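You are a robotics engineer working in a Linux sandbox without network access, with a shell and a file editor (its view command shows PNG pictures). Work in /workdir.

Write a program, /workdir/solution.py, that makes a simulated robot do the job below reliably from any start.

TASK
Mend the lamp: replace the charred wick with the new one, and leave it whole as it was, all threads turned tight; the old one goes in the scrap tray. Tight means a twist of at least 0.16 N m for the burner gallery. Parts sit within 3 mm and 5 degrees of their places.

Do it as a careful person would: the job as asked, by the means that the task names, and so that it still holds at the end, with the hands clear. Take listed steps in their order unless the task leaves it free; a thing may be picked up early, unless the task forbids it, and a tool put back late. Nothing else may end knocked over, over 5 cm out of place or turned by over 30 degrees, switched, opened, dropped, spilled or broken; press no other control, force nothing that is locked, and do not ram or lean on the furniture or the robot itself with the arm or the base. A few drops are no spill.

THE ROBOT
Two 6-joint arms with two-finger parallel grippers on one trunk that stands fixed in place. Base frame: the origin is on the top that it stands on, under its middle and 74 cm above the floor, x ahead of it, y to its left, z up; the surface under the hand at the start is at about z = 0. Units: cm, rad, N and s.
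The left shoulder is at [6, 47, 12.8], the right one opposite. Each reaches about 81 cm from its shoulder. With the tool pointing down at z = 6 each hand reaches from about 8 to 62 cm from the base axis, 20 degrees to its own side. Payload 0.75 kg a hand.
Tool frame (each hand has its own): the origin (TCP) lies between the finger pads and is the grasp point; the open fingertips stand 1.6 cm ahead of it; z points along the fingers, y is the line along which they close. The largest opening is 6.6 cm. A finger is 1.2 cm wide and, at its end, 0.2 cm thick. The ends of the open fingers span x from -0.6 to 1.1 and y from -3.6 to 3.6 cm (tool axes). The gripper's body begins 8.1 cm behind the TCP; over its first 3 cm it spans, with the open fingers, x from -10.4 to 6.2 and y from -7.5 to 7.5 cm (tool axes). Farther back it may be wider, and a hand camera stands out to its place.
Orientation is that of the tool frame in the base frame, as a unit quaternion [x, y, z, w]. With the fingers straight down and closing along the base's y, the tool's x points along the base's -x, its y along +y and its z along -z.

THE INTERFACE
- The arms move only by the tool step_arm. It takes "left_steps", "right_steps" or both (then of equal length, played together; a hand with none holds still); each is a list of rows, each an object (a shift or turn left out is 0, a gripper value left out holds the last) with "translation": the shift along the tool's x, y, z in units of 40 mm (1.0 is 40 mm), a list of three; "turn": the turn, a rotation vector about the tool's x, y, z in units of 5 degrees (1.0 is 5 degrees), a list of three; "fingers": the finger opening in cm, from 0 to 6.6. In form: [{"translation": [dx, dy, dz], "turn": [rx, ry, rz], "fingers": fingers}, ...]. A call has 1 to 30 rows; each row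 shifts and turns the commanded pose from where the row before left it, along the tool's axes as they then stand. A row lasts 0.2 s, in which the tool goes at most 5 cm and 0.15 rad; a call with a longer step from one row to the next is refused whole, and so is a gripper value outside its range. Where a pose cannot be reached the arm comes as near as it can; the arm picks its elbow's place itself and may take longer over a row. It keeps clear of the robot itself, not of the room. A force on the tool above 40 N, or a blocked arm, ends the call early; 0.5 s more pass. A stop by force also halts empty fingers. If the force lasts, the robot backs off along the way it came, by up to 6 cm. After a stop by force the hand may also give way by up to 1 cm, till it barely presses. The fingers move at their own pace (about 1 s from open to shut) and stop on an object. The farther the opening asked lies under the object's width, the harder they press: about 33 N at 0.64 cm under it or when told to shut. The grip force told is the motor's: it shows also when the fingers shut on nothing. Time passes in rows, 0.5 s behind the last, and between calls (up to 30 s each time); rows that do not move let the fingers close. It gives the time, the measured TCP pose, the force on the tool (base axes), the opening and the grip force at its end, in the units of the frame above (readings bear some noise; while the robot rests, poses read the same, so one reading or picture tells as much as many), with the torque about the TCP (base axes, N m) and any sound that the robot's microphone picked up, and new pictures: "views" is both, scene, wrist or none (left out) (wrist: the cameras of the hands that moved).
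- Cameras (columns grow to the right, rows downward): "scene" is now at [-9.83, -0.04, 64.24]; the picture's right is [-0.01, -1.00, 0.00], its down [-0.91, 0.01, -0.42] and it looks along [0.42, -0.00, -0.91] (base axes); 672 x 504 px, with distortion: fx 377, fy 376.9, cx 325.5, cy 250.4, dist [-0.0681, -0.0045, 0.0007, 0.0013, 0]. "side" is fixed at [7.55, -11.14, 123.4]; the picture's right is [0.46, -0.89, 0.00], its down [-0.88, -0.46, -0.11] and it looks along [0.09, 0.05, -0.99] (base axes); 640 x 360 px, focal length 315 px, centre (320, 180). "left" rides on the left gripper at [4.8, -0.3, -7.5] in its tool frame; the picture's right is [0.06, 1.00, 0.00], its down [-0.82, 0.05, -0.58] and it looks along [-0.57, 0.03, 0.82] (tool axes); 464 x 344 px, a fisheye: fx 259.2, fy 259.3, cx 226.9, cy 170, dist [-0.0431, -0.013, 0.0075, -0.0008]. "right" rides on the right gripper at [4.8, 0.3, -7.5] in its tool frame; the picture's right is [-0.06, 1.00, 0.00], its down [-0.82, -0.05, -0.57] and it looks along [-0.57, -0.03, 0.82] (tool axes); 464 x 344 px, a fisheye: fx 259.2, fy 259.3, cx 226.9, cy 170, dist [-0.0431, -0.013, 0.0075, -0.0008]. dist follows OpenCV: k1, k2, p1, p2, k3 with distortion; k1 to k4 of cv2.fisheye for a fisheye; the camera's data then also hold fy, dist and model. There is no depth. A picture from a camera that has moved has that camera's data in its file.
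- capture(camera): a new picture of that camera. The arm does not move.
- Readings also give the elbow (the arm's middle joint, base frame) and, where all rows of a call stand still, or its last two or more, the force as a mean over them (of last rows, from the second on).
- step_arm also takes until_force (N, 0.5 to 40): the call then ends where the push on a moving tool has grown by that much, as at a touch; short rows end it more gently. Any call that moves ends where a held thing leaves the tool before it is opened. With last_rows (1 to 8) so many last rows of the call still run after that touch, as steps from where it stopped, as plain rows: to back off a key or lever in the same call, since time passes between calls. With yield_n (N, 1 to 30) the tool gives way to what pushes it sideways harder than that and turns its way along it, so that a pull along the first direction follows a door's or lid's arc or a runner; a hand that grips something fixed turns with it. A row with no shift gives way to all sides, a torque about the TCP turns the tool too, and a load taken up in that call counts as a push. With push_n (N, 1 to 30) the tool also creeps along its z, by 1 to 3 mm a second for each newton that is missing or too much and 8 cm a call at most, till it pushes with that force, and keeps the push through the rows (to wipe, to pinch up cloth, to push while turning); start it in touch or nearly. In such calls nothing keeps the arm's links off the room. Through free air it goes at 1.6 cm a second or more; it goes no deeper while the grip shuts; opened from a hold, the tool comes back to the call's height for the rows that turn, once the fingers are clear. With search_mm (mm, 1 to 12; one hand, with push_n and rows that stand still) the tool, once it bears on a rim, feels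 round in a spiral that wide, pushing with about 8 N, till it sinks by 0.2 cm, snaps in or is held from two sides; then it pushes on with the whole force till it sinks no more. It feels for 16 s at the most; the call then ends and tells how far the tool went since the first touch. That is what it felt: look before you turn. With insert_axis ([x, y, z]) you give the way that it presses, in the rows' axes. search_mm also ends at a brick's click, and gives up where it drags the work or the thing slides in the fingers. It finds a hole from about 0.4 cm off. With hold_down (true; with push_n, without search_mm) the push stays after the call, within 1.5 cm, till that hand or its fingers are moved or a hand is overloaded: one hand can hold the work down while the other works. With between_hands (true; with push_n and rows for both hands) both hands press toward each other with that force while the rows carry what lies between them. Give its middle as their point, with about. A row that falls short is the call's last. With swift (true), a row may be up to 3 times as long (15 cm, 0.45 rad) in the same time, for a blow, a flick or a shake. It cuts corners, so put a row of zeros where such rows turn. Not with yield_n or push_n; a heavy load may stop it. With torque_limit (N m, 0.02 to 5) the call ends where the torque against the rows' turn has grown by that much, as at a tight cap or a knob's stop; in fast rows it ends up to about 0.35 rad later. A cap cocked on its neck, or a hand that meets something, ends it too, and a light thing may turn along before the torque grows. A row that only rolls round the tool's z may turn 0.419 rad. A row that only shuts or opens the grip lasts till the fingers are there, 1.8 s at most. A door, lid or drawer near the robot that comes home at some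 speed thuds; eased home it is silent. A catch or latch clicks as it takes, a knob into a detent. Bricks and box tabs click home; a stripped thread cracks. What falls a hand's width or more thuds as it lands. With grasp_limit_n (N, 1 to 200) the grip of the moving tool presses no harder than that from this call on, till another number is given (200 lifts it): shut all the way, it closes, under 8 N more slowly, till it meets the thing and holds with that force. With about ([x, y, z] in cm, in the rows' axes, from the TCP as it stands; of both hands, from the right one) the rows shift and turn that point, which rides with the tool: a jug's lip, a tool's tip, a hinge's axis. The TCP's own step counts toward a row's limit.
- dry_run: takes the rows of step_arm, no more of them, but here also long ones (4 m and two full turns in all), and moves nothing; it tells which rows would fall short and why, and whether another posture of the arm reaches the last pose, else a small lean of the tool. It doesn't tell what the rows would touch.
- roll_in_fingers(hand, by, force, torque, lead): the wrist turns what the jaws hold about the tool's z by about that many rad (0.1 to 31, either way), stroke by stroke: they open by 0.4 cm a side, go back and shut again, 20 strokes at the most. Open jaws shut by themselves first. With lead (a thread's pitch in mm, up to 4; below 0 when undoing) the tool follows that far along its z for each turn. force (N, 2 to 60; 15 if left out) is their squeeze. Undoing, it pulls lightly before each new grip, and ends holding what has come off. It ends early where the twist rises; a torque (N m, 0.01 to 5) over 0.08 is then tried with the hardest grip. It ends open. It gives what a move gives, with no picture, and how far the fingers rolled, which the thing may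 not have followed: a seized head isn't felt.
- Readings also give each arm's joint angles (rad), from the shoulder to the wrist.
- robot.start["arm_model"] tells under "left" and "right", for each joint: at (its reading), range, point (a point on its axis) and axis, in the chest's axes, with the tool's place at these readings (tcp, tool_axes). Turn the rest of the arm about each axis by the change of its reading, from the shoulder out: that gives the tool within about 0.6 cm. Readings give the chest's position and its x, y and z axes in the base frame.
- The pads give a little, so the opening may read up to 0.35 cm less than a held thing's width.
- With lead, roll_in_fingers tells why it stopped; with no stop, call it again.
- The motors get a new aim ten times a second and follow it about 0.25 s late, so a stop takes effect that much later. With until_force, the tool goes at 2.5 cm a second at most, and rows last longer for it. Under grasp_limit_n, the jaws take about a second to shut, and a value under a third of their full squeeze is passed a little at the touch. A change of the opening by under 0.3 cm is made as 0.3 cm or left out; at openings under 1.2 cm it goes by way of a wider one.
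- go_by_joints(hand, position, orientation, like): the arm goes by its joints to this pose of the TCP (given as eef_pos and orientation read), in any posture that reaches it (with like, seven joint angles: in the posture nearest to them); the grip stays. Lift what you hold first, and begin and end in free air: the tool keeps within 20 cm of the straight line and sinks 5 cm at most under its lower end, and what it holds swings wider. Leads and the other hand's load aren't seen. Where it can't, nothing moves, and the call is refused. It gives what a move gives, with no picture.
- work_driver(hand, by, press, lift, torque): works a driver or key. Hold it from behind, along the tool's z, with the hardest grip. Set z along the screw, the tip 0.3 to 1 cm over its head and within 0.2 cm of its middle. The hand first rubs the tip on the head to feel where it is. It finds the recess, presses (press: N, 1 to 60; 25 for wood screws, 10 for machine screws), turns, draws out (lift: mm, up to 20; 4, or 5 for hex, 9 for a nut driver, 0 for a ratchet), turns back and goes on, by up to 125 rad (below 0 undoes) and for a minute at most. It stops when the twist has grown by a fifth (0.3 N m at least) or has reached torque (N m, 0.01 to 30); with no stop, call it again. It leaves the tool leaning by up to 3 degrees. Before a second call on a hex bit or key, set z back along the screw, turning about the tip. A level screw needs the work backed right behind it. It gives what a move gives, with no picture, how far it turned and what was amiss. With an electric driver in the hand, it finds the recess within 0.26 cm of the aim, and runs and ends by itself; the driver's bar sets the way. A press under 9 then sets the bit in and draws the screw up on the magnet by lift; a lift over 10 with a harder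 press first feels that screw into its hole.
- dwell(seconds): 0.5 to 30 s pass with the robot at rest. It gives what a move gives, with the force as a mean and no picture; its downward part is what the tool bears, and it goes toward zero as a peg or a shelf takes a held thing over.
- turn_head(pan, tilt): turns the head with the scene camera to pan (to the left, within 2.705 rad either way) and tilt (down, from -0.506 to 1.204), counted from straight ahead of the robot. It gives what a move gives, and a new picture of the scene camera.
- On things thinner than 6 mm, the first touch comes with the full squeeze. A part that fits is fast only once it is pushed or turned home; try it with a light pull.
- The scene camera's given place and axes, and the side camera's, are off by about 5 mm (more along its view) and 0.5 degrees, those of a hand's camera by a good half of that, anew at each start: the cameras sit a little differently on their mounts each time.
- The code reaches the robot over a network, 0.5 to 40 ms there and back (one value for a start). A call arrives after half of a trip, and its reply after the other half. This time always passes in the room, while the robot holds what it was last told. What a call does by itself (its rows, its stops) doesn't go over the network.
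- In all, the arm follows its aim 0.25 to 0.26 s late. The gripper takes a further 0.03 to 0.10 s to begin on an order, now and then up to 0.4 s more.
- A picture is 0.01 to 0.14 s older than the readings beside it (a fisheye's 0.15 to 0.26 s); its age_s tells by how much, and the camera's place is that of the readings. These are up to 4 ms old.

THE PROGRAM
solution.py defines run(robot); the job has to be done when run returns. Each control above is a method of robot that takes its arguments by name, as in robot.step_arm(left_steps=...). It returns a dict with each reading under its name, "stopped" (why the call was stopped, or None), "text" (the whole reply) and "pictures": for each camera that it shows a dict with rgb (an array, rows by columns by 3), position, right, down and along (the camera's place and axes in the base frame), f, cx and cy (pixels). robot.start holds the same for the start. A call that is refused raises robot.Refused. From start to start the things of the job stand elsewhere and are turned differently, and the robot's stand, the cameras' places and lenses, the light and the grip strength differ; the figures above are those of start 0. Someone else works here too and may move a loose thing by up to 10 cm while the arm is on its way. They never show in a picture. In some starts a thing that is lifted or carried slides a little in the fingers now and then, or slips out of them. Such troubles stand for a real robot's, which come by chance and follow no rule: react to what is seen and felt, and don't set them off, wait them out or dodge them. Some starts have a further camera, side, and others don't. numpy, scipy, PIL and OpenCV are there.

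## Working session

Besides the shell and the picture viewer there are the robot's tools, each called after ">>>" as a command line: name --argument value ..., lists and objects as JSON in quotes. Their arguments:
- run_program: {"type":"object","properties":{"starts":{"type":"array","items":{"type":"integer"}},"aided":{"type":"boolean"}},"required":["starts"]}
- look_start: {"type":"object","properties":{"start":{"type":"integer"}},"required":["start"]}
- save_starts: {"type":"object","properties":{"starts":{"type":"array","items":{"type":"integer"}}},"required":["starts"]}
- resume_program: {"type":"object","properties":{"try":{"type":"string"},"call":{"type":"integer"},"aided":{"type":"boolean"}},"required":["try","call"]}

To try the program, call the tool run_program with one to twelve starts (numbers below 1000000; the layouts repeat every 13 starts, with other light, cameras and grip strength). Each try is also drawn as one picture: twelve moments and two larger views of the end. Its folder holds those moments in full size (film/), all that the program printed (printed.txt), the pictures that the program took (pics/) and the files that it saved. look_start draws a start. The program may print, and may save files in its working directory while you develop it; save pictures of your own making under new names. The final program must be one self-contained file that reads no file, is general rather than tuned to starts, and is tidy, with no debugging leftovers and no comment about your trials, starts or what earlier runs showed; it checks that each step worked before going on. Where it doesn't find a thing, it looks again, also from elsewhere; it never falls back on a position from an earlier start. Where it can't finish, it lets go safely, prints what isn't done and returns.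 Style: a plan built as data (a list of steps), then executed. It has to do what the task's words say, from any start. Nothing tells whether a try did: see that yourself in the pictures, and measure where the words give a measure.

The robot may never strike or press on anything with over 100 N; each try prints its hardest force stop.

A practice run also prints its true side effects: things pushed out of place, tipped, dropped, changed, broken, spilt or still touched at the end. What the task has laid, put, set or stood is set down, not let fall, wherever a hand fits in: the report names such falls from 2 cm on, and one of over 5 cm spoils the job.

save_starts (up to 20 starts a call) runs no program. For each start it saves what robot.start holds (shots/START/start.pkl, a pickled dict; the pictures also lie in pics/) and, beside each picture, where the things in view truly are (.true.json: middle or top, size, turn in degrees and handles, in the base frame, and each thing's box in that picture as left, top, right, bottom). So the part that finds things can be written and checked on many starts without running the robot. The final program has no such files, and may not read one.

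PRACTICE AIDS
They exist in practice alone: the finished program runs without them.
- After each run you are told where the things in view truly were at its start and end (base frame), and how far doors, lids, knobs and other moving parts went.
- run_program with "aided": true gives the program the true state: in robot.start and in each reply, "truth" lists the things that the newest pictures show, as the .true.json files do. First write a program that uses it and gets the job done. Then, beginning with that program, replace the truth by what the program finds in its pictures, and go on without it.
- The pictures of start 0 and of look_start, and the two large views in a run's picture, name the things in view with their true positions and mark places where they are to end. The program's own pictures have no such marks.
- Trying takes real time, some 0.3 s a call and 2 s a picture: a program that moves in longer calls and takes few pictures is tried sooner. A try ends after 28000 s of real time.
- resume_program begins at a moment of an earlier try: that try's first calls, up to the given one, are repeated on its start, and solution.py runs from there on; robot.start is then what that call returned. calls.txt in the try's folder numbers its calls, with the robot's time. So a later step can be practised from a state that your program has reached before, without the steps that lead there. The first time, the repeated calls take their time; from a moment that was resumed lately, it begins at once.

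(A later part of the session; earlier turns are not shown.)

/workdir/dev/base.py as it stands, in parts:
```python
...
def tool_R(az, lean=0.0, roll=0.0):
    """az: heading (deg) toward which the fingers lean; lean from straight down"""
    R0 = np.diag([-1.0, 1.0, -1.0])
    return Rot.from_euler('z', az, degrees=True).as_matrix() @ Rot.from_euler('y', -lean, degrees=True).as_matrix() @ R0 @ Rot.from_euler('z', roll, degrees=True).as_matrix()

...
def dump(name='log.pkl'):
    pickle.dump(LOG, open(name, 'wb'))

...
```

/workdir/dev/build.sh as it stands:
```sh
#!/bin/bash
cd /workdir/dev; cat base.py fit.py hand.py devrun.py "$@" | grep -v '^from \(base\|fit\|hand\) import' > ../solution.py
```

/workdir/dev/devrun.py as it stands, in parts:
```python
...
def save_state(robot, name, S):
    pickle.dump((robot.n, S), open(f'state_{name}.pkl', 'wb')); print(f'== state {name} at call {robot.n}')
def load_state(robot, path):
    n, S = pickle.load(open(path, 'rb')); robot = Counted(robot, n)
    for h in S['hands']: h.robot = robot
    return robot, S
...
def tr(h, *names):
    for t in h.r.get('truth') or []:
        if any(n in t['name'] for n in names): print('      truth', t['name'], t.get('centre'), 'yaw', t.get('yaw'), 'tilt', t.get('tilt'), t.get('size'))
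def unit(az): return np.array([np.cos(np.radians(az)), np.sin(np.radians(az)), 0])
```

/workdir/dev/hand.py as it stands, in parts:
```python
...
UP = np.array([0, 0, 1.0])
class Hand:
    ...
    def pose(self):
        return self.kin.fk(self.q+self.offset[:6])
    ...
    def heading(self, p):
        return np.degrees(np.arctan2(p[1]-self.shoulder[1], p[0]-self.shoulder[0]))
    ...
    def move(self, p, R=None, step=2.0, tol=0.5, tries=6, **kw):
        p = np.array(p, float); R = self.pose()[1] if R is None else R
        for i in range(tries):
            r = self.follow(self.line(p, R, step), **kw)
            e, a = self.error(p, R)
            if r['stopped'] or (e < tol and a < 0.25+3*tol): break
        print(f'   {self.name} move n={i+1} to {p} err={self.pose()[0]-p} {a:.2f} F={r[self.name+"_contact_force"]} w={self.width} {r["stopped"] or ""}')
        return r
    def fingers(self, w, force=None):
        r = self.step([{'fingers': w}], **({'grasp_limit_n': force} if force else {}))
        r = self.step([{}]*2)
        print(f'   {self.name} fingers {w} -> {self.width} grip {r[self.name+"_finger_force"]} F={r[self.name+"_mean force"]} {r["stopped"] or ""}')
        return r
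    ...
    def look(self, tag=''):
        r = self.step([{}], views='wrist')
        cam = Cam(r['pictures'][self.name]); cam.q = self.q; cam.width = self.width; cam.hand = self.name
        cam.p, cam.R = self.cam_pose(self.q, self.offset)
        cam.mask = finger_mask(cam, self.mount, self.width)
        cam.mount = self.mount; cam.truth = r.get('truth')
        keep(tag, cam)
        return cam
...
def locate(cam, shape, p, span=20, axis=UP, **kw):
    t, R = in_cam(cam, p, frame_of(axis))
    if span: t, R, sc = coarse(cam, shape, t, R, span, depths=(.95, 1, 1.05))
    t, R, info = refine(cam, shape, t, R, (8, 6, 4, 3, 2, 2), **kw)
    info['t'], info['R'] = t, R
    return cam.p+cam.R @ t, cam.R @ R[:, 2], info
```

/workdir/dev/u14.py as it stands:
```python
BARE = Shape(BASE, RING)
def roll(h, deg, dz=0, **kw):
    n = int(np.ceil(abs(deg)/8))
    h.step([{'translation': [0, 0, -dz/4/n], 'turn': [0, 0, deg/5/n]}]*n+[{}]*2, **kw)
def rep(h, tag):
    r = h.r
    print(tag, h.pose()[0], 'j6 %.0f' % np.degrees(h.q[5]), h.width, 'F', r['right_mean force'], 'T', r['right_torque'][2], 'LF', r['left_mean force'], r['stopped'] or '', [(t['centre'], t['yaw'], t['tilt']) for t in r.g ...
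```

```bash
cd /workdir; cat dev/devrun.py dev/u14.py dev/e15.py dev/ba.py dev/show.py dev/sol.py
```

```text
import os
class Counted:
    def __init__(self, robot, n=0):
        self._r = robot; self.n = n; self.start = robot.start; self.Refused = robot.Refused
    def __getattr__(self, k):
        if k.startswith('_'): raise AttributeError(k)
        def call(**kw):
            self.n += 1
            r = getattr(self._r, k)(**kw)
            if r.get('stopped') or k not in ('step_arm', 'capture') or set(kw) & {'push_n', 'search_mm', 'torque_limit'} or r.get('sound') or r.get('heard'):
                print(f'   [{self.n}] {k}', {a: b for a, b in kw.items() if not a.endswith('_steps')}, '|', ' / '.join(l for l in r['text'].split('\n') if not l.startswith(('left_', 'right_', 'chest', 'head pan', 'right joints', 'left joints'))))
            return r
        return call
    def __getstate__(self): return {'n': self.n}
    def __setstate__(self, s): self.__dict__.update(s)
def save_state(robot, name, S):
    pickle.dump((robot.n, S), open(f'state_{name}.pkl', 'wb')); print(f'== state {name} at call {robot.n}')
def load_state(robot, path):
    n, S = pickle.load(open(path, 'rb')); robot = Counted(robot, n)
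    for h in S['hands']: h.robot = robot
    return robot, S
import sys, types
def register():
    m = types.ModuleType('sol'); sys.modules['sol'] = m
    for k, c in list(globals().items()):
        if isinstance(c, type) and c.__module__ in ('<run_path>', '__main__'):
            c.__module__ = 'sol'; setattr(m, k, c)
if __name__ == "<run_path>": register()
def tr(h, *names):
    for t in h.r.get('truth') or []:
        if any(n in t['name'] for n in names): print('      truth', t['name'], t.get('centre'), 'yaw', t.get('yaw'), 'tilt', t.get('tilt'), t.get('size'))
def unit(az): return np.array([np.cos(np.radians(az)), np.sin(np.radians(az)), 0])
BARE = Shape(BASE, RING)
def roll(h, deg, dz=0, **kw):
    n = int(np.ceil(abs(deg)/8))
    h.step([{'translation': [0, 0, -dz/4/n], 'turn': [0, 0, deg/5/n]}]*n+[{}]*2, **kw)
def rep(h, tag):
    r = h.r
    print(tag, h.pose()[0], 'j6 %.0f' % np.degrees(h.q[5]), h.width, 'F', r['right_mean force'], 'T', r['right_torque'][2], 'LF', r['left_mean force'], r['stopped'] or '', [(t['centre'], t['yaw'], t['tilt']) for t in r.get('truth', []) if t['name'] in ('burner gallery', 'lamp base')])

def run(robot):
    robot, S = load_state(robot, '/workdir/runs/017_start0/state_stroke2.pkl')
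    L, Rt = S['hands']; lamp = S['lamp']; p = np.array([17.4, -2.6, 0])
    try:
        h = Rt; off = False
        h.step([{'translation': [0, 0, .4/4]}]*2+[{}]*2); h.fingers(6.6)
        for stroke in range(4):
            R = h.pose()[1]; h.move(p+UP*16, R, tol=.2)
            roll(h, 150-np.degrees(h.q[5])-100); roll(h, 150-np.degrees(h.q[5]))
            R = tool_R(h.heading(p), 0, 150)
            p, ax, info = locate(h.look('pre'), BARE, p, 10); print('lamp', p+13*ax, ax[:2]*57.3, info['n'], info['share'])
            p = p+13*ax-13*UP
            h.move(p+UP*15, R, tol=.1); h.move(p+UP*12.0, R, tol=.08, step=.6)
            h.fingers(0, 200)
            h.step([{'translation': [0, 0, -.25/4]}]*2+[{}]*2, views='wrist'); rep(h, 'pull')
            for k, d in enumerate([30]*10):
                roll(h, -d, d/360*.3, views='wrist'); rep(h, f'{900+stroke*300+k*30+30}')
            z0 = h.pose()[0][2]
            h.step([{'translation': [0, 0, -.2/4]}]*2+[{}]*2, views='wrist'); rep(h, 'pull')
            if h.pose()[0][2]-z0 > .25: break
            h.step([{'translation': [0, 0, .4/4]}]*2+[{}]*2); h.fingers(6.6)
        save_state(robot, 'free', S); S['p'] = p
        for z in (13.5, 15, 18):
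            h.move(p+UP*z, h.pose()[1], tol=.15, step=.5); h.look('lift'); rep(h, 'lift')
        roll(h, 150)
        save_state(robot, 'lifted', S)
        spot = np.array([31., -14, 0]); R = tool_R(h.heading(spot), 0)
        h.move(spot+UP*18, R); h.move(spot+UP*4, R, tol=.2); h.look('over'); h.move(spot+UP*2.2, R, tol=.15, step=.5); h.fingers(6.6); h.look('down'); rep(h, 'down')
        for back, z, lean in [(0, 8, 0), (4, 7, 10), (6, 6, 25)]:
            h.move(spot+UP*z-back*unit(h.heading(spot)), tool_R(h.heading(spot), lean), tries=1); h.look('gallery')
        h.move(spot+UP*20, R)
        az = h.heading(p); u = unit(az)
        for back, z, lean in [(11, 13, 35), (10, 17, 30), (5, 18, 10), (0, 17, 0), (0, 17, 20)]:
            if back == 11: h.move(p-u*14+UP*20, tool_R(az, 20), tries=1)
            h.move(p-u*back+UP*z, tool_R(az, lean), tries=1); cam = h.look('wick')
        save_state(robot, 'wick', S)
    finally:
        dump()
from fit import *
def bundle(profs, views, sig, reaches=(8,6,4,3,2,2), others=None):
    """profs: list of profiles; views: [cam,t,R]; sig(r,z)->(sr,sz)"""
    key=sorted({(p[0],p[1]) for pr in profs for p in pr}); V0=np.array(key,float); V=V0.copy()
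    S=np.array([sig(*k) if k[0]>0 else (1e-4,1e-4) for k in key])
    cur=lambda: [[(round(float(V[key.index((p[0],p[1]))][0]),3),round(float(V[key.index((p[0],p[1]))][1]),3))+tuple(p[2:]) for p in pr] for pr in profs]
    for reach in reaches:
        sh=Shape(*cur()); n=len(V)*2
        H=np.diag(1/S.ravel()**2); b=((V0-V)/S**2).ravel(); infos=[]
        near=lambda rz: np.abs(V-rz).sum(1).argmin()
        for vi,v in enumerate(views):
            cam=v[0]; v[1],v[2],info=refine(cam,sh,v[1],v[2],(reach,reach),others=v[3] if len(v)>3 else ()); infos.append(info)
            if info['n']<8: continue
            t,R=v[1],v[2]; e=info['e']; P=e['P']; X=P@R.T+t; uv=cam.proj_cam(X)
            G=np.stack([((cam.proj_cam(X+1e-3*a)-uv)*e['n']).sum(1)*1e3 for a in np.eye(3)],1)
            Jp=np.c_[G,np.cross(P@R.T,G)@R[:,:2]]; Gl=G@R
            rad=P[:,:2]/np.linalg.norm(P[:,:2],axis=1)[:,None]; gr=(Gl[:,:2]*rad).sum(1); gz=Gl[:,2]
            Js=np.zeros((len(P),n))
            for k,i in enumerate(e['id']):
                if i>=0: w=[(near(sh.vert[i]),1)]
                else:
                    s=sh.seg[-1-i]; u=(P[k,2]-s[1])/(s[3]-s[1]); w=[(near(s[:2]),1-u),(near(s[2:4]),u)]
                for j,a in w: Js[k,2*j]+=a*gr[k]; Js[k,2*j+1]+=a*gz[k]
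            res=((info['tgt']-uv)*e['n']).sum(1); w=np.minimum(info['g']/8,1)/(1+(res/max(.7,reach/2))**2)
            A=(Jp.T*w)@Jp+np.eye(5)*.1; B=(Jp.T*w)@Js; K=np.linalg.solve(A,B)
            H+=(Js.T*w)@Js-B.T@K; b+=(Js.T*w)@res-K.T@((Jp.T*w)@res)
        V=V+np.linalg.solve(H,b).reshape(-1,2)
        print(reach,'share',np.round([i['share'] for i in infos],2).mean().round(3),'rms',np.mean([i['rms'] for i in infos]).round(3))
    sd=np.sqrt(np.diag(np.linalg.inv(H))).reshape(-1,2)
    for pr in profs: print('  '.join(f"({V[key.index(p[:2])][0]:.2f}±{sd[key.index(p[:2])][0]:.2f},{V[key.index(p[:2])][1]:.2f}±{sd[key.index(p[:2])][1]:.2f})" for p in pr))
    return cur(),infos
import sys; sys.path.insert(0,'/workdir/dev')
from sol import *
def montage(ims, cols, out):
    h=max(i.shape[0] for i in ims); w=max(i.shape[1] for i in ims); rows=(len(ims)+cols-1)//cols
    M=np.zeros((rows*h,cols*w,3),np.uint8)
    for k,i in enumerate(ims): M[k//cols*h:k//cols*h+i.shape[0],k%cols*w:k%cols*w+i.shape[1]]=i
    cv2.imwrite(out,M)
def label(im,t): 
    im=np.ascontiguousarray(im); cv2.putText(im,t,(5,18),0,.6,(0,255,255),2); return im
if __name__=='__main__':
    log=pickle.load(open(sys.argv[1]+'/log.pkl','rb')); S=float(sys.argv[2]); cols=int(sys.argv[3])
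    idx=eval(sys.argv[4]) if len(sys.argv)>4 else range(len(log))
    print([(i,t) for i,(t,c) in enumerate(log)])
    montage([label(draw(log[i][1],[],S,flip=hasattr(log[i][1],'hand')),f'{i} {log[i][0]}') for i in idx],cols,'/workdir/view/a.png')
from hand import *
from devrun import Counted
```

```bash
cd /workdir; cat dev/e5.py dev/e6.py dev/e10.py dev/e11.py dev/e14.py; tail -50 runs/018_start0/printed.txt; cat shots/0/pics/*scene.true.json | head -150
```

```text
G = np.array([0.3, 0, 1.0])
def run(robot):
    robot = Counted(robot)
    truth = {t['name']: t for t in robot.start['truth']}
    lamp = np.array(truth['lamp base']['centre'])*[1, 1, 0]
    L, Rt = Hand(robot, 'left'), Hand(robot, 'right')
    S = dict(hands=(L, Rt), lamp=lamp)
    try:
        for h, s in ((Rt, 1), (L, -1)):
            az = h.heading(lamp); u = np.array([np.cos(np.radians(az)), np.sin(np.radians(az)), 0])
            for i, (back, z, lean, roll) in enumerate([(17, 29, 5, 0), (14, 17, 20, 0), (11, 27, 25, 0), (7, 30, 12, 30), (4, 30, 12, -30)]):
                h.move(lamp-u*back+UP*z, tool_R(az, lean, roll), tries=1)
                cam = h.look('calib')
                if i == 0:
                    h.mount = fit_mount(h.name, [(cam, h.width)]); print('mount', h.mount[0])
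                    cam.p, cam.R = h.cam_pose(h.q, h.offset); cam.mask = finger_mask(cam, h.mount, h.width)
                p, ax, info = locate(cam, LAMP, lamp, 60 if i == 0 else 24)
                print('lamp', p+18*ax, ax[:2]*57.3, info['n'], info['share'])
                h.views.append((h.q, info['t']+18*info['R'][:, 2], info['R'][:, 2], lamp+18*UP)); h.calibrate()
            h.move(lamp-u*24+UP*30, tool_R(az, 10), tries=1)
        save_state(robot, 'calib', S)
        h = L; az = h.heading(lamp); R = tool_R(az, 25)
        h.move(lamp+UP*28-R @ G, R, tol=.2)
        p, ax, info = locate(h.look('pre'), LAMP, lamp, 10); print('lamp', p+21*ax, ax[:2]*57.3, info['n'], info['share'])
        h.move(p+23.5*ax-R @ G, R, tol=.08, step=1)
        p, ax, info = locate(h.look('pre'), LAMP, lamp, 10); print('lamp', p+21*ax, ax[:2]*57.3, info['n'], info['share'])
        h.move(p+20.9*ax-R @ G, R, tol=.08, step=.5)
        h.look('at'); h.fingers(0, 20); h.look('shut')
        for z in (22, 24, 27, 30, 33.5):
            h.move(p+z*ax-R @ G, R, tol=.15, step=.7)
            if z in (24, 33.5): h.look('lifted'); print([t for t in h.r['truth'] if 'shade' in t['name']])
        spot = np.array([32., 32, 0])
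        R = tool_R(h.heading(spot), 25)
        h.move(lamp+[6, 16, 33.5]-R @ G, tool_R(az, 25)); h.move(spot+UP*11-R @ G, R, tol=.2); h.look('over')
        h.move(spot+UP*7.7-R @ G, R, tol=.15, step=.5); h.fingers(6.6); h.look('down')
        h.move(spot+UP*14-R @ G, R); h.look('left')
        h.move(spot+UP*28-R @ G, R)
        save_state(robot, 'shade', S)
        h = Rt; az = h.heading(lamp); u = np.array([np.cos(np.radians(az)), np.sin(np.radians(az)), 0])
        for back, z, lean in [(14, 27, 5), (13, 19, 25), (16, 12, 35), (12, 22, 40), (5, 29, 5), (0, 28, 5)]:
            h.move(lamp-u*back+UP*z, tool_R(az, lean), tries=1); h.look('chimney')
        h.move(lamp-u*24+UP*30, tool_R(az, 10), tries=1)
        save_state(robot, 'looked', S)
    finally:
        dump()
def tr(h, *names):
    for t in h.r.get('truth') or []:
        if any(n in t['name'] for n in names): print('      truth', t['name'], t.get('centre'), 'yaw', t.get('yaw'), 'tilt', t.get('tilt'), t.get('size'))
BARE = Shape(BASE, RING, RIM)
def run(robot):
    robot, S = load_state(robot, '/workdir/runs/007_start0/state_looked.pkl')
    L, Rt = S['hands']; lamp = S['lamp']
    try:
        h = L; az = h.heading(lamp); R = tool_R(az, 20); G = np.array([0.3, 0, 0.5])
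        u = np.array([np.cos(np.radians(az)), np.sin(np.radians(az)), 0])
        h.move(lamp-5*u+UP*29, R, tol=.3); h.move(lamp+UP*28-R @ G, R, tol=.2)
        p, ax, info = locate(h.look('pre'), BARE, lamp, 10); print('lamp', p+21*ax, ax[:2]*57.3, info['n'], info['share'])
        p = p+22*ax-22*UP
        h.move(p+UP*23-R @ G, R, tol=.08, step=.7)
        h.look('at'); h.fingers(0, 12); h.look('shut')
        for z in (24, 26, 29.5):
            h.move(p+z*UP-R @ G, R, tol=.15, step=.5)
            h.look('lifted'); tr(h, 'chimney', 'base')
        spot = np.array([32., 16, 0])
        h.move(spot+UP*29.5-R @ G, R)
        R = tool_R(h.heading(spot), 20)
        h.move(spot+UP*14-R @ G, R, tol=.2); h.look('over')
        h.move(spot+UP*11.8-R @ G, R, tol=.15, step=.5); h.fingers(6.6); h.look('down'); tr(h, 'chimney')
        h.move(spot+UP*18-R @ G, R); h.look('left')
        h.move(spot+UP*28-R @ G, R)
        save_state(robot, 'chimney', S)
        for back, z, lean in [(10, 17, 30), (7, 19, 10), (2, 20, 10)]:
            h.move(lamp-u*back+UP*z, tool_R(az, lean), tries=1); h.look('spreader')
        R = tool_R(az, 10); G = np.array([0.35, 0, 1.0])
        h.move(p+UP*15-R @ G, R, tol=.08, step=.7)
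        h.look('at'); h.fingers(0, 12); h.look('shut')
        for z in (16, 17.5, 20):
            h.move(p+z*UP-R @ G, R, tol=.15, step=.5)
            h.look('lifted'); tr(h, 'spreader', 'base')
        holder = np.array([14.5, 20, 0]); R = tool_R(h.heading(holder), 10)
        h.move(holder+UP*20-R @ G, R)
        h.move(holder+UP*8-R @ G, R, tol=.1); h.look('holder')
        h.move(holder+UP*5-R @ G, R, tol=.1); h.look('holder'); tr(h, 'spreader', 'holder')
        save_state(robot, 'spreader', S)
        h = Rt; az = h.heading(lamp); u = np.array([np.cos(np.radians(az)), np.sin(np.radians(az)), 0])
        for back, z, lean in [(12, 13, 35), (10, 17, 30), (7, 19, 10), (2, 19, 10), (0, 17, 0)]:
            h.move(lamp-u*back+UP*z, tool_R(az, lean), tries=1); h.look('gallery')
        save_state(robot, 'looked', S)
    finally:
        dump()
BARE = Shape(BASE, RING)
def swing(h, p, R, seed):
    q, err = h.kin.ik(np.array(p, float), R, seed); q = q-h.offset[:6]
    n = int(np.abs(q-h.q).max()/0.05)+1
    print('swing', np.degrees(h.q), np.degrees(q), err)
    h.follow([h.q+(q-h.q)*k/n for k in range(1, n+1)]); print('   got', np.degrees(h.q), h.r['stopped'])
def run(robot):
    robot, S = load_state(robot, '/workdir/runs/008_start0/state_chimney.pkl')
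    L, Rt = S['hands']; lamp = S['lamp']
    try:
        h = L; az = h.heading(lamp)-8; u = unit(az); R = tool_R(az, 58); G = np.array([0.886, 0, 1.7])
        h.move(lamp-u*18+UP*24, tool_R(az, 20), tries=1)
        seed = h.q.copy(); seed[3:] = [0, -.5, 0]
        swing(h, lamp-u*14+UP*7-R @ G, R, seed)
        h.move(lamp-u*11+UP*4-R @ G, R, tol=.2)
        p, ax, info = locate(h.look('pre'), BARE, lamp, 20); print('lamp', p+3*ax, ax[:2]*57.3, info['n'], info['share'])
        p = p+3*ax-3*UP
        h.fingers(0)
        h.move(p-u*5.3+UP*1.8-R @ G, R, tol=.1, step=1)
        Rt.move(lamp-unit(Rt.heading(lamp))*10+[14, 0, 12], tool_R(100, 40), tries=1); Rt.look('hold')
        p0, R0 = h.pose()
        for k in range(9):
            h.step([{'translation': (R0.T @ -UP*.25/4).tolist()}, {}, {}], views='wrist')
            print(k, h.pose()[0]-p0, h.r['left_mean force'], h.width, h.r['stopped']); tr(h, 'base')
        Rt.look('hold')
        save_state(robot, 'held', S)
        h = Rt; az = h.heading(lamp); u = unit(az)
        R = tool_R(az, 10); G = np.array([0.35, 0, 0.7])
        h.move(lamp-u*14+[6, 0, 22], R, tries=1)
        h.move(lamp-u*4+UP*20, R, tries=1)
        p, ax, info = locate(h.look('pre'), BARE, lamp, 10); print('lamp', p+14*ax, ax[:2]*57.3, info['n'], info['share'])
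        p = p+14*ax-14*UP; S['p'] = p
        h.move(p+UP*18-R @ G, R, tol=.15); h.move(p+UP*15-R @ G, R, tol=.08, step=.7)
        h.look('at'); h.fingers(0, 200); h.look('shut')
        save_state(robot, 'grip', S)
        p0, R0 = h.pose()
        for k in range(10):
            h.step([{'translation': (R0.T @ UP*.25/4).tolist()}, {}, {}], views='wrist')
            print(k, h.pose()[0]-p0, h.r['right_mean force'], h.r['left_mean force'], h.width, h.r['stopped']); tr(h, 'spreader', 'base')
        h.look('lifted')
        save_state(robot, 'lifted', S)
    finally:
        dump()
BARE = Shape(BASE, RING)
def creep(h, d, n, *names):
    p0, R0 = h.pose()
    for k in range(n):
        h.step([{'translation': (R0.T @ np.array(d)/4).tolist()}, {}, {}], views='wrist')
        print(k, h.pose()[0], h.r[h.name+'_mean force'], h.width, h.r['stopped'] or '', [(t['centre'], t['yaw'], t['tilt']) for t in h.r['truth'] if any(n in t['name'] for n in names)])
def run(robot):
    robot, S = load_state(robot, '/workdir/runs/013_start0/state_grip.pkl')
    L, Rt = S['hands']; lamp = S['lamp']; p = S['p']
    try:
        h = Rt; p0, R0 = h.pose()
        creep(h, [0, 0, .1], 9, 'spreader')
        h.fingers(6.6); h.look('loose'); tr(h, 'spreader')
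        h.fingers(0, 12); creep(h, [0, 0, .2], 4, 'spreader')
        creep(h, [0, 0, -.15], 14, 'spreader')
        creep(h, [0, 0, .15], 5, 'spreader'); h.fingers(0, 200); creep(h, [0, 0, .15], 8, 'spreader')
        h.move(p0+UP*5, R0, tol=.2, step=.5); h.look('out')
        for dz in (6,):
            h.move(p0+[16, 4, 5], R0); L.look('side')
        h.move([36, -3, 5], R0); h.look('spreader'); h.fingers(6.6); h.look('dropped'); h.move([36, -3, 8], R0); h.look('dropped'); tr(h, 'spreader')
        h.move([30, -8, 24], R0)
        az = h.heading(lamp); u = unit(az)
        for back, z, lean in [(10, 17, 30), (5, 19, 10), (0, 17, 0)]:
            h.move(lamp-u*back+UP*z, tool_R(az, lean), tries=1); cam = h.look('gallery')
        save_state(robot, 'gallery', S)
    finally:
        dump()
BARE = Shape(BASE, RING)
def roll(h, deg, dz=0, **kw):
    n = int(np.ceil(abs(deg)/8))
    h.step([{'translation': [0, 0, -dz/4/n], 'turn': [0, 0, deg/5/n]}]*n+[{}]*2, **kw)
def rep(h, tag):
    r = h.r
    print(tag, h.pose()[0], 'j6 %.0f' % np.degrees(h.q[5]), h.width, 'F', r['right_mean force'], 'T', r['right_torque'][2], 'LF', r['left_mean force'], r['stopped'] or '', [(t['centre'], t['yaw'], t['tilt']) for t in r.get('truth', []) if t['name'] in ('burner gallery', 'lamp base')])
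def run(robot):
    robot, S = load_state(robot, '/workdir/runs/016_start0/state_at.pkl')
    L, Rt = S['hands']; lamp = S['lamp']; p = S['p']
    try:
        h = Rt
        h.step([{}]*2, views='wrist'); rep(h, 'start')
        for stroke in range(3):
            R = h.pose()[1]; h.move(p+UP*15.5, R, tol=.2)
            roll(h, 150-np.degrees(h.q[5])-100); roll(h, 150-np.degrees(h.q[5]))
            R = tool_R(h.heading(p), 0, 150)
            p, ax, info = locate(h.look('pre'), BARE, p, 10); print('lamp', p+13*ax, ax[:2]*57.3, info['n'], info['share'])
            p = p+13*ax-13*UP
            h.move(p+UP*15, R, tol=.1); h.move(p+UP*11.8, R, tol=.08, step=.6)
            h.fingers(0, 200)
            for k, d in enumerate([5, 5, 5, 15, 60, 70, 70, 70] if stroke == 0 else [75]*4):
                roll(h, -d, d/360*.28, views='wrist'); rep(h, f'{stroke}.{k}')
            h.step([{'translation': [0, 0, -.4/4]}]*2+[{}]*2, views='wrist'); rep(h, 'pull'); h.look('pull')
            save_state(robot, f'stroke{stroke}', S)
            z = [t['centre'][2] for t in h.r['truth'] if t['name'] in ('lamp base', 'burner gallery')]
            if abs(z[0]-z[1]) > 4.2+(stroke+1)*.26+.15: break
            h.step([{'translation': [0, 0, .4/4]}]*2+[{}]*2, views='wrist'); rep(h, 'back')
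            h.fingers(6.6)
    finally:
        dump()
1650 [17.34 -2.66 12.7 ] j6 1 5.5 F [0.67, 3.91, -2.7] T -0.1 LF [-0.34, 0.57, 5.65]  [([17.4, -2.6, 7.0], -118.0, 0), ([17.5, -2.5, 12.2], 86.0, 1)]
1680 [17.39 -2.62 12.84] j6 -29 5.5 F [-0.29, -0.1, -2.19] T -0.09 LF [-0.22, 0.54, 5.34]  [([17.4, -2.6, 7.0], -118.0, 0), ([17.4, -2.5, 12.4], 116.0, 1)]
1710 [17.36 -2.57 12.85] j6 -60 5.5 F [0.68, 4.74, -1.37] T -0.12 LF [-0.07, 0.02, 5.26]  [([17.4, -2.6, 7.0], -118.0, 0), ([17.4, -2.5, 12.4], 147.0, 1)]
1740 [17.42 -2.63 12.84] j6 -89 5.5 F [0.57, 3.93, -1.95] T -0.06 LF [-0.01, 0.45, 5.69]  [([17.4, -2.6, 7.0], -118.0, 0), ([17.4, -2.6, 12.4], 177.0, 1)]
1770 [17.39 -2.58 12.94] j6 -120 5.5 F [0.63, 4.56, -1.58] T -0.09 LF [-0.23, 0.19, 5.42]  [([17.4, -2.6, 7.0], -118.0, 0), ([17.3, -2.6, 12.4], -153.0, 1)]
1800 [17.33 -2.57 12.94] j6 -149 5.5 F [0.97, 6.01, -1.28] T -0.09 LF [-0.27, 0.32, 5.26]  [([17.4, -2.6, 7.0], -118.0, 0), ([17.3, -2.7, 12.5], -123.0, 1)]
pull [17.3  -2.7  12.94] j6 -150 5.5 F [0.37, 2.66, -4.16] T -0.11 LF [-0.01, 0.1, 5.18]  [([17.4, -2.6, 7.0], -118.0, 0), ([17.3, -2.8, 12.5], -123.0, 1)]
   right fingers 6.6 -> 6.6 grip 0.0 F=[1.95, 9.17, 1.8] 
   right move n=2 to [17.35 -2.67 16.02] err=[0.04 0.06 0.04] 0.21 F=[0.8, 3.4, -3.5] w=6.6 
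lamp [17.28 -2.66 12.95] [0.1 0.3] 184 0.9246231155778895
   right move n=5 to [17.28 -2.66 14.95] err=[ 0.04  0.02 -0.03] 0.32 F=[-0.1, 0.0, -4.3] w=6.6 
   right move n=6 to [17.28 -2.66 11.95] err=[-0.14  0.   -0.17] 0.33 F=[0.0, 8.3, -0.5] w=6.6 
   right fingers 0 -> 5.47 grip 32.9 F=[0.99, 6.41, -0.27] 
pull [17.33 -2.6  11.9 ] j6 151 5.47 F [0.08, 3.27, -5.15] T -0.05 LF [-0.02, 0.47, 5.24]  [([17.4, -2.7, 7.0], -118.0, 0), ([17.4, -2.7, 11.9], -122.0, 0)]
1830 [17.23 -2.7  12.08] j6 120 5.47 F [-0.34, 1.86, -6.8] T -0.03 LF [-0.35, 0.5, 5.39]  [([17.4, -2.7, 7.0], -118.0, 0), ([17.4, -2.8, 12.1], -92.0, 0)]
1860 [17.27 -2.84 12.14] j6 91 5.47 F [0.28, 5.27, -3.21] T -0.11 LF [-0.05, 0.36, 5.62]  [([17.4, -2.7, 7.0], -118.0, 0), ([17.4, -2.8, 12.2], -63.0, 1)]
1890 [17.32 -2.89 12.23] j6 61 5.47 F [0.76, 3.73, -3.14] T -0.07 LF [0.32, 0.18, 5.69]  [([17.4, -2.7, 7.0], -118.0, 0), ([17.4, -2.8, 12.2], -33.0, 1)]
1920 [17.29 -2.87 12.23] j6 30 5.44 F [0.36, 1.79, -3.04] T -0.15 LF [-0.14, 0.3, 5.98]  [([17.4, -2.7, 7.0], -118.0, 0), ([17.4, -2.8, 12.3], 0.0, 2)]
1950 [17.4  -2.72 12.29] j6 1 5.44 F [1.01, 6.91, -1.56] T -0.1 LF [-0.41, 0.17, 5.73]  [([17.4, -2.7, 7.0], -118.0, 0), ([17.5, -2.7, 12.4], 30.0, 3)]
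1980 [17.36 -2.89 12.38] j6 -30 5.44 F [-0.13, 1.06, -4.12] T -0.15 LF [-0.51, 0.12, 5.64]  [([17.4, -2.7, 7.0], -118.0, 0), ([17.4, -2.8, 12.4], 60.0, 3)]
2010 [17.37 -2.83 12.38] j6 -60 5.44 F [1.23, 5.45, -2.35] T -0.11 LF [-0.48, 0.5, 5.57]  [([17.4, -2.7, 7.0], -118.0, 0), ([17.4, -2.8, 12.4], 90.0, 3)]
2040 [17.41 -2.86 12.42] j6 -90 5.44 F [1.08, 5.14, -2.77] T -0.1 LF [-0.35, 0.28, 5.17]  [([17.4, -2.7, 7.0], -118.0, 0), ([17.4, -2.8, 12.5], 120.0, 3)]
2070 [17.37 -2.84 12.48] j6 -119 5.44 F [-0.59, -1.77, -5.27] T -0.08 LF [-0.05, 0.27, 5.8]  [([17.4, -2.7, 7.0], -118.0, 0), ([17.4, -2.9, 12.5], 150.0, 3)]
2100 [17.37 -2.85 12.48] j6 -150 5.44 F [0.44, 1.95, -2.77] T -0.09 LF [-0.44, 0.69, 5.31]  [([17.4, -2.7, 7.0], -118.0, 0), ([17.4, -2.9, 12.6], -180.0, 3)]
pull [17.33 -2.84 12.69] j6 -150 5.44 F [-0.41, -1.08, -6.93] T -0.08 LF [-0.11, 0.22, 5.19]  [([17.4, -2.7, 7.0], -118.0, 0), ([17.4, -2.9, 12.8], -180.0, 3)]
   right fingers 6.6 -> 6.6 grip 0.1 F=[2.16, 9.21, 1.56] 
== state free at call 447
   right move n=2 to [17.28 -2.66 13.45] err=[ 0.01  0.06 -0.06] 0.06 F=[0.1, 3.8, -3.9] w=6.6 
lift [17.3  -2.58 13.43] j6 -150 6.6 F [-0.65, 2.48, -3.64] T -0.09 LF [-0.29, 0.33, 5.51]  [([17.4, -2.7, 7.0], -118.0, 0), ([17.4, -2.7, 11.8], -179.0, 0)]
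   right move n=3 to [17.28 -2.66 14.95] err=[0.02 0.1  0.06] 0.49 F=[-0.4, 1.4, 4.0] w=6.6 
lift [17.3  -2.57 15.02] j6 -150 6.6 F [0.02, 1.93, 4.3] T -0.09 LF [-0.33, 0.36, 5.19]  [([17.4, -2.7, 7.0], -118.0, 0), ([17.4, -2.7, 11.8], -179.0, 0)]
   right move n=2 to [17.28 -2.66 17.95] err=[-0.03  0.06 -0.  ] 0.22 F=[2.6, 11.9, 1.7] w=6.6 
lift [17.24 -2.65 17.89] j6 -150 6.6 F [2.47, 11.82, 1.77] T 0.06 LF [-0.01, 0.18, 5.46]  [([17.4, -2.7, 7.0], -118.0, 0), ([17.4, -2.7, 11.8], -179.0, 0)]
== state lifted at call 458
   right move n=1 to [ 31. -14.  18.] err=[-0.1   0.13  0.1 ] 0.90 F=[5.0, 8.4, 1.3] w=6.6 
   right move n=2 to [ 31. -14.   4.] err=[-0.1   0.07 -0.01] 0.39 F=[-6.0, -8.8, 0.6] w=6.6 
   right move n=4 to [ 31.  -14.    2.2] err=[ 0.07 -0.04 -0.09] 0.24 F=[-0.6, -0.3, -3.5] w=6.58 
   right fingers 6.6 -> 6.58 grip 0.1 F=[-0.71, 0.43, -3.37] 
down [ 31.12 -14.03   2.13] j6 1 6.6 F [-0.36, 0.56, -3.72] T 0.01 LF [-0.12, 0.44, 5.62]  [([17.4, -2.7, 7.0], -118.0, 0), ([17.4, -2.7, 11.8], -179.0, 0)]
   right move n=1 to [ 31. -14.   8.] err=[-0.06  0.05 -0.26] 0.58 F=[-1.1, -0.2, -5.6] w=6.6 
   right move n=1 to [ 28.59 -17.19   7.  ] err=[ 0.09 -0.12  0.3 ] 0.59 F=[4.4, 8.6, -1.5] w=6.6 
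   right move n=1 to [ 27.38 -18.78   6.  ] err=[-0.18  0.09  0.1 ] 0.89 F=[3.0, 7.7, -1.6] w=6.6 
   right move n=1 to [ 31. -14.  20.] err=[ 0.41 -0.17 -0.06] 0.52 F=[-5.6, -10.4, -5.0] w=6.6 
   right move n=1 to [ 13.83 -16.23  19.95] err=[-0.49 -0.05 -0.01] 0.48 F=[3.5, 7.9, 3.7] w=6.6 
   right move n=1 to [ 14.57 -13.32  12.95] err=[0.   0.1  0.08] 0.30 F=[-2.4, 1.8, 4.6] w=6.6 
   right move n=1 to [ 14.82 -12.35  16.95] err=[-0.06 -0.06 -0.26] 0.45 F=[-2.2, -7.6, -3.7] w=6.6 
   right move n=1 to [16.05 -7.51 17.95] err=[ 0.34 -0.01 -0.14] 0.68 F=[-1.4, -9.3, -3.6] w=6.6 
   right move n=1 to [17.28 -2.66 16.95] err=[-0.26 -0.13  0.05] 0.64 F=[-3.0, -11.8, -4.0] w=6.6 
   right move n=1 to [17.28 -2.66 16.95] err=[ 0.2  -0.01 -0.26] 1.02 F=[2.5, 11.6, 0.9] w=6.6 
== state wick at call 487
{"time_s": 0.0, "things": [{"name": "lamp base", "centre": [17.8, -1.2, 7.0], "size": [16.5, 16.5, 14.0], "yaw": -109.0, "tilt": 0, "foot_top_z": [0.0, 14.0], "box": [276, 184, 385, 294]}, {"name": "new wick", "centre": [1.2, -15.1, 1.8], "size": [3.9, 3.7, 3.6], "yaw": -102.0, "tilt": 0, "foot_top_z": [0.0, 3.6], "box": [403, 339, 429, 364]}, {"name": "lamp chimney", "centre": [17.8, -1.2, 17.9], "size": [5.9, 5.9, 13.5], "yaw": -109.0, "tilt": 0, "foot_top_z": [11.2, 24.7], "box": [314, 173, 348, 218]}, {"name": "lamp shade", "centre": [17.8, -1.2, 17.3], "size": [15.2, 15.2, 8.2], "yaw": -109.0, "tilt": 0, "foot_top_z": [13.2, 21.4], "box": [281, 180, 380, 275]}, {"name": "flame spreader", "centre": [17.8, -1.2, 13.9], "size": [3.6, 3.6, 3.3], "yaw": -109.0, "tilt": 0, "foot_top_z": [12.2, 15.5], "box": [323, 212, 341, 218]}, {"name": "scrap", "top": [10.9, -23.5, 0.4], "size": [12.4, 9.4], "yaw": -89.0}, {"name": "leaflet", "centre": [38.3, -39.1, 13.3], "size": [42.0, 19.3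, 26.5], "yaw": -102.0, "tilt": 0, "foot_top_z": [0.0, 26.5], "box": [403, 21, 693, 229]}, {"name": "scrap tray", "centre": [10.9, -23.5, 1.1], "size": [13.0, 10.0, 2.2], "yaw": -89.0, "tilt": 0, "foot_top_z": [0.0, 2.2], "box": [418, 265, 501, 324]}]}
```

View /workdir/start0/pics/000_scene.png

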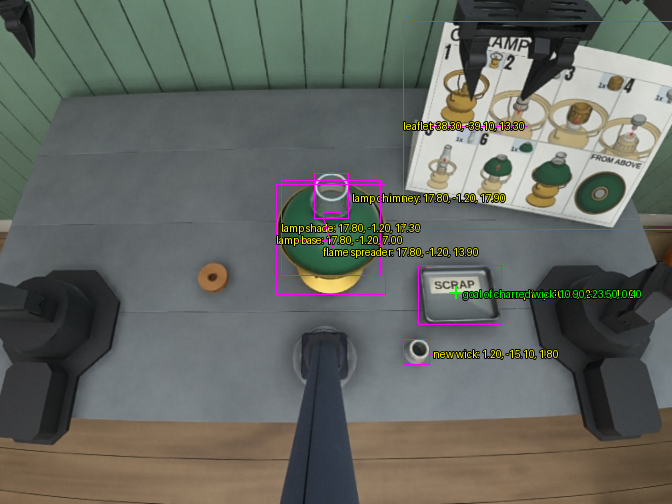

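```bash
cd /workdir; cat > dev/e16.py <<'EOF'
def run(robot):
    robot, S = load_state(robot, '/workdir/runs/018_start0/state_free.pkl')
    L, Rt = S['hands']; p = np.array([17.3, -2.66, 0])
    try:
        h = Rt
        R = h.pose()[1]; h.move(p+UP*16, R, tol=.2)
        roll(h, 100); roll(h, -np.degrees(h.q[5]))
        R = tool_R(h.heading(p), 0, 0)
        h.move(p+UP*16, R, tol=.1)
        p, ax, info = locate(h.look('pre'), BARE, p, 10); print('lamp', p+13*ax, ax[:2]*57.3, info['n'], info['share'])
        p = p+13*ax-13*UP; S['p'] = p
        h.move(p+UP*15, R, tol=.1); h.move(p+UP*12.2, R, tol=.08, step=.6)
        h.look('at'); h.fingers(0, 200); h.look('shut')
        for z in (12.8, 13.5, 15, 18):
            h.move(p+UP*z, R, tol=.15, step=.5); h.look('lift'); rep(h, 'lift'); tr(h, 'wick')
        save_state(robot, 'lifted', S)
        spot = np.array([30., 5, 0]); R = tool_R(h.heading(spot), 0)
        h.move(spot+UP*18, R); h.move(spot+UP*4, R, tol=.2); h.look('over'); h.move(spot+UP*2.4, R, tol=.15, step=.5); h.fingers(6.6); h.look('down'); rep(h, 'down')
        h.move(spot+UP*8, R)
        for back, z, lean in [(0, 8, 0), (4, 7, 10), (6, 6, 25)]:
            h.move(spot+UP*z-back*unit(h.heading(spot)), tool_R(h.heading(spot), lean), tries=1) if back < 5 else None; h.look('gallery')
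        h.move(spot+UP*20, R)
        az = h.heading(p); u = unit(az)
        for back, z, lean in [(11, 13, 35), (10, 17, 30), (5, 18, 10), (0, 17, 0), (0, 17, 20)]:
            if back == 11: h.move(p-u*14+UP*20, tool_R(az, 20), tries=1)
            h.move(p-u*back+UP*z, tool_R(az, lean), tries=1); cam = h.look('wick'); tr(h, 'wick')
        save_state(robot, 'wick', S)
    finally:
        dump()
EOF
dev/build.sh u14.py e16.py
```

```text
(no output)
```

>>> resume_program --try "018_start0" --call 447 --aided true

```text
start 0: the program ran to its end; ended at 730 s after 77 calls; force stops 1, the hardest at 40 N; side effects: none; picture: runs/019_start0/film.png
truly, at the start (base frame, cm): lamp base middle [17.8, -1.2, 7.0], turned -109.0 degrees; new wick middle [1.2, -15.1, 1.8], turned -102.0 degrees; lamp chimney middle [17.8, -1.2, 17.9], turned -109.0 degrees; lamp shade middle [17.8, -1.2, 17.3], turned -109.0 degrees; flame spreader middle [17.8, -1.2, 13.9], turned -109.0 degrees; scrap top [10.9, -23.5, 0.4], turned -89.0 degrees; leaflet middle [38.3, -39.1, 13.3], turned -102.0 degrees; scrap tray middle [10.9, -23.5, 1.1], turned -89.0 degrees
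truly, at the end (base frame, cm): lamp base middle [16.6, -4.3, 7.0], turned -124.0 degrees; new wick middle [1.2, -15.1, 1.8], turned -102.0 degrees; lamp chimney middle [32.1, 15.7, 6.8], turned -85.0 degrees; lamp shade middle [32.1, 31.9, 4.1], turned -63.0 degrees; burner gallery middle [29.9, 6.6, 2.0], turned 170.0 degrees; flame spreader middle [35.9, -2.8, 1.7], turned -113.0 degrees; charred wick middle [16.5, -4.3, 12.2], turned -92.0 degrees; scrap top [10.9, -23.5, 0.4], turned -89.0 degrees; wooden holder middle [14.5, 20.0, 0.8], turned -121.0 degrees; scrap tray middle [10.9, -23.5, 1.1], turned -89.0 degrees; leaflet middle [38.3, -39.1, 13.3], turned -102.0 degrees
99, -0.53] 
down [30.26  5.47  3.74] j6 1 6.58 F [-3.47, -7.5, -0.48] T 0.01 LF [1.34, -0.48, -1.26]  [([17.4, -2.7, 7.0], -118.0, 0), ([29.9, 6.6, 2.0], 170.0, 0)]
   right move n=1 to [30.  5.  8.] err=[-0.12 -0.07 -0.15] 0.21 F=[-7.4, -20.6, -3.3] w=6.58 
   right move n=1 to [30.  5.  8.] err=[ 0.14  0.04 -0.01] 0.30 F=[-3.9, -11.0, -2.8] w=6.58 
   right move n=1 to [28.32  1.37  7.  ] err=[0.97 0.08 0.26] 2.24 F=[10.7, 19.3, 0.9] w=6.54 
   out of reach 1.1176182473399114 [30.  5. 20.]
   out of reach 2.6920736696934098 [30.  5. 20.]
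   out of reach 1.4263648404836764 [30.  5. 20.]
   out of reach 2.7524513979289074 [30.  5. 20.]
   out of reach 1.3964617161195894 [30.  5. 20.]
   out of reach 2.7524513979288043 [30.  5. 20.]
   out of reach 1.3793708481144595 [30.  5. 20.]
   out of reach 2.7419120856782784 [30.  5. 20.]
   out of reach 1.269148096364769 [30.  5. 20.]
   out of reach 2.6679488907767377 [30.  5. 20.]
   out of reach 1.2744091697642153 [30.  5. 20.]
   out of reach 2.6718328181625295 [30.  5. 20.]
   right move n=6 to [30.  5. 20.] err=[-1.25 -2.23 -1.93] 0.65 F=[5.6, 13.9, 4.4] w=6.58 
   right move n=1 to [ 13.79 -16.2   20.  ] err=[-0.23 -0.21  0.55] 1.87 F=[3.9, 6.7, 3.7] w=6.58 
   right move n=1 to [ 14.53 -13.29  13.  ] err=[-0.11 -0.06 -0.31] 0.30 F=[-1.0, 3.2, 5.1] w=6.58 
      truth new wick [1.2, -15.1, 1.8] yaw -102.0 tilt 0 [3.9, 3.7, 3.6]
      truth charred wick [16.5, -4.3, 12.2] yaw -92.0 tilt 0 [3.9, 3.7, 3.6]
   right move n=1 to [ 14.77 -12.32  17.  ] err=[ 0.13 -0.12 -0.02] 0.30 F=[-1.3, -7.2, -3.9] w=6.58 
      truth new wick [1.2, -15.1, 1.8] yaw -102.0 tilt 0 [3.9, 3.7, 3.6]
      truth charred wick [16.5, -4.3, 12.2] yaw -92.0 tilt 0 [3.9, 3.7, 3.6]
   right move n=1 to [16.   -7.47 18.  ] err=[-0.05  0.13  0.04] 0.79 F=[-2.3, -10.3, -3.6] w=6.58 
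      truth new wick [1.2, -15.1, 1.8] yaw -102.0 tilt 0 [3.9, 3.7, 3.6]
      truth charred wick [16.5, -4.3, 12.2] yaw -92.0 tilt 0 [3.9, 3.7, 3.6]
   right move n=1 to [17.22 -2.62 17.  ] err=[ 0.08 -0.02 -0.02] 0.46 F=[-1.6, -13.0, -4.3] w=6.58 
      truth new wick [1.2, -15.1, 1.8] yaw -102.0 tilt 0 [3.9, 3.7, 3.6]
      truth charred wick [16.5, -4.3, 12.2] yaw -92.0 tilt 0 [3.9, 3.7, 3.6]
   right move n=1 to [17.22 -2.62 17.  ] err=[-0.14  0.1  -0.3 ] 0.91 F=[1.7, 11.4, 1.4] w=6.58 
      truth new wick [1.2, -15.1, 1.8] yaw -102.0 tilt 0 [3.9, 3.7, 3.6]
      truth charred wick [16.5, -4.3, 12.2] yaw -92.0 tilt 0 [3.9, 3.7, 3.6]
== state wick at call 524
```

```bash
cd /workdir; head -45 runs/019_start0/printed.txt | cut -c1-260; python3 dev/show.py runs/019_start0 1.0 4
```

```text
   right move n=5 to [17.3  -2.66 16.  ] err=[-0.03 -0.03 -0.12] 0.12 F=[2.4, 2.2, 2.9] w=6.57 
   right move n=6 to [17.3  -2.66 16.  ] err=[ 0.04  0.07 -0.06] 0.38 F=[1.9, 11.6, 2.0] w=6.57 
lamp [17.22 -2.62 13.  ] [-0.23  0.84] 174 0.9456521739130435
   right move n=2 to [17.22 -2.62 15.  ] err=[-0.02  0.    0.05] 0.39 F=[-2.4, -12.4, -2.8] w=6.57 
   right move n=6 to [17.22 -2.62 12.2 ] err=[-0.02 -0.01  0.06] 0.30 F=[1.0, 2.5, 3.6] w=6.57 
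   right fingers 0 -> 5.49 grip 32.6 F=[2.48, 8.04, 7.77] 
   right move n=2 to [17.22 -2.62 12.8 ] err=[-0.08  0.   -0.07] 0.45 F=[2.3, 9.5, -1.6] w=5.49 
lift [17.14 -2.62 12.73] j6 0 5.49 F [2.4, 10.22, -1.51] T -0.07 LF [-0.34, 0.45, 5.53]  [([17.4, -2.7, 7.0], -118.0, 0), ([17.2, -2.6, 12.3], 179.0, 1)]
      truth new wick [1.2, -15.1, 1.8] yaw -102.0 tilt 0 [3.9, 3.7, 3.6]
      truth charred wick [17.3, -2.7, 12.2] yaw -86.0 tilt 0 [3.9, 3.7, 3.6]
   right move n=1 to [17.22 -2.62 13.5 ] err=[ 0.03 -0.13 -0.04] 0.27 F=[0.2, -0.3, -6.0] w=5.49 
lift [17.26 -2.71 13.52] j6 1 5.49 F [0.69, -0.41, -6.36] T 0.11 LF [-0.04, 0.4, 5.35]  [([17.4, -2.7, 7.0], -118.0, 0), ([17.3, -2.7, 13.1], 179.0, 0)]
      truth new wick [1.2, -15.1, 1.8] yaw -102.0 tilt 0 [3.9, 3.7, 3.6]
      truth charred wick [17.3, -2.7, 12.2] yaw -86.0 tilt 0 [3.9, 3.7, 3.6]
   right move n=1 to [17.22 -2.62 15.  ] err=[ 0.03 -0.11 -0.05] 0.20 F=[0.5, -0.2, -7.1] w=5.49 
lift [17.18 -2.66 15.02] j6 1 5.49 F [0.43, -0.32, -6.46] T -0.01 LF [-0.19, 0.53, 5.37]  [([17.4, -2.7, 7.0], -118.0, 0), ([17.3, -2.7, 14.6], 179.0, 0)]
      truth new wick [1.2, -15.1, 1.8] yaw -102.0 tilt 0 [3.9, 3.7, 3.6]
      truth charred wick [17.3, -2.7, 12.2] yaw -86.0 tilt 0 [3.9, 3.7, 3.6]
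   right move n=3 to [17.22 -2.62 18.  ] err=[ 0.07 -0.01  0.09] 0.34 F=[0.2, 0.7, 0.2] w=5.47 
lift [17.29 -2.63 18.09] j6 1 5.47 F [1.02, 0.84, 1.18] T 0.12 LF [-0.37, 0.39, 5.11]  [([17.4, -2.7, 7.0], -118.0, 0), ([17.3, -2.7, 17.7], -179.0, 1)]
      truth new wick [1.2, -15.1, 1.8] yaw -102.0 tilt 0 [3.9, 3.7, 3.6]
      truth charred wick [17.3, -2.7, 12.2] yaw -86.0 tilt 0 [3.9, 3.7, 3.6]
== state lifted at call 484
   out of reach 0.633381261367208 [30.  5. 18.]
   out of reach 1.9538316631315114 [30.  5. 18.]
   out of reach 1.990856996095279 [30.  5. 18.]
   out of reach 0.9083955100147809 [30.  5. 18.]
   out of reach 1.922291358483725 [30.  5. 18.]
   out of reach 1.029567407047217 [30.  5. 18.]
   out of reach 1.9908569960952334 [30.  5. 18.]
   out of reach 0.9593263224675209 [30.  5. 18.]
   out of reach 1.9545435903908854 [30.  5. 18.]
   out of reach 1.9908569960952527 [30.  5. 18.]
   right move n=6 to [30.  5. 18.] err=[-0.54 -1.61 -1.37] 0.17 F=[-6.0, -14.0, -3.7] w=5.47 
   right move n=2 to [30.  5.  4.] err=[-0.07  0.03 -0.02] 0.46 F=[2.1, 9.6, 3.8] w=5.47 
   [498] step_arm {} | t: 699.0 / stops so far: 1, the hardest at 40 N / stopped in row 4 (right hand): the force on the tool passed its limit at 40 N (the readings are from after the stop); the commanded pose is now the measured one
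   right move n=5 to [30.   5.   2.4] err=[0.28 0.41 1.27] 1.84 F=[-6.1, -14.2, 0.0] w=5.47 stopped in row 4 (right hand): the force on the tool passed its limit at 40 N (the readings are from after the stop); the commanded pose is now the measured one
   right fingers 6.6 -> 6.58 grip 0.3 F=[-3.62, -7.99, -0.53] 
down [30.26  5.47  3.74] j6 1 6.58 F [-3.47, -7.5, -0.48] T 0.01 LF [1.34, -0.48, -1.26]  [([17.4, -2.7, 7.0], -118.0, 0), ([29.9, 6.6, 2.0], 170.0, 0)]
   right move n=1 to [30.  5.  8.] err=[-0.12 -0.07 -0.15] 0.21 F=[-7.4, -20.6, -3.3] w=6.58 
   right move n=1 to [30.  5.  8.] err=[ 0.14  0.04 -0.01] 0.30 F=[-3.9, -11.0, -2.8] w=6.58 
   right move n=1 to [28.32  1.37  7.  ] err=[0.97 0.08 0.26] 2.24 F=[10.7, 19.3, 0.9] w=6.54 
   out of reach 1.1176182473399114 [30.  5. 20.]
   out of reach 2.6920736696934098 [30.  5. 20.]
   out of reach 1.4263648404836764 [30.  5. 20.]
[(0, 'pre'), (1, 'at'), (2, 'shut'), (3, 'lift'), (4, 'lift'), (5, 'lift'), (6, 'lift'), (7, 'over'), (8, 'down'), (9, 'gallery'), (10, 'gallery'), (11, 'gallery'), (12, 'wick'), (13, 'wick'), (14, 'wick'), (15, 'wick'), (16, 'wick')]
```

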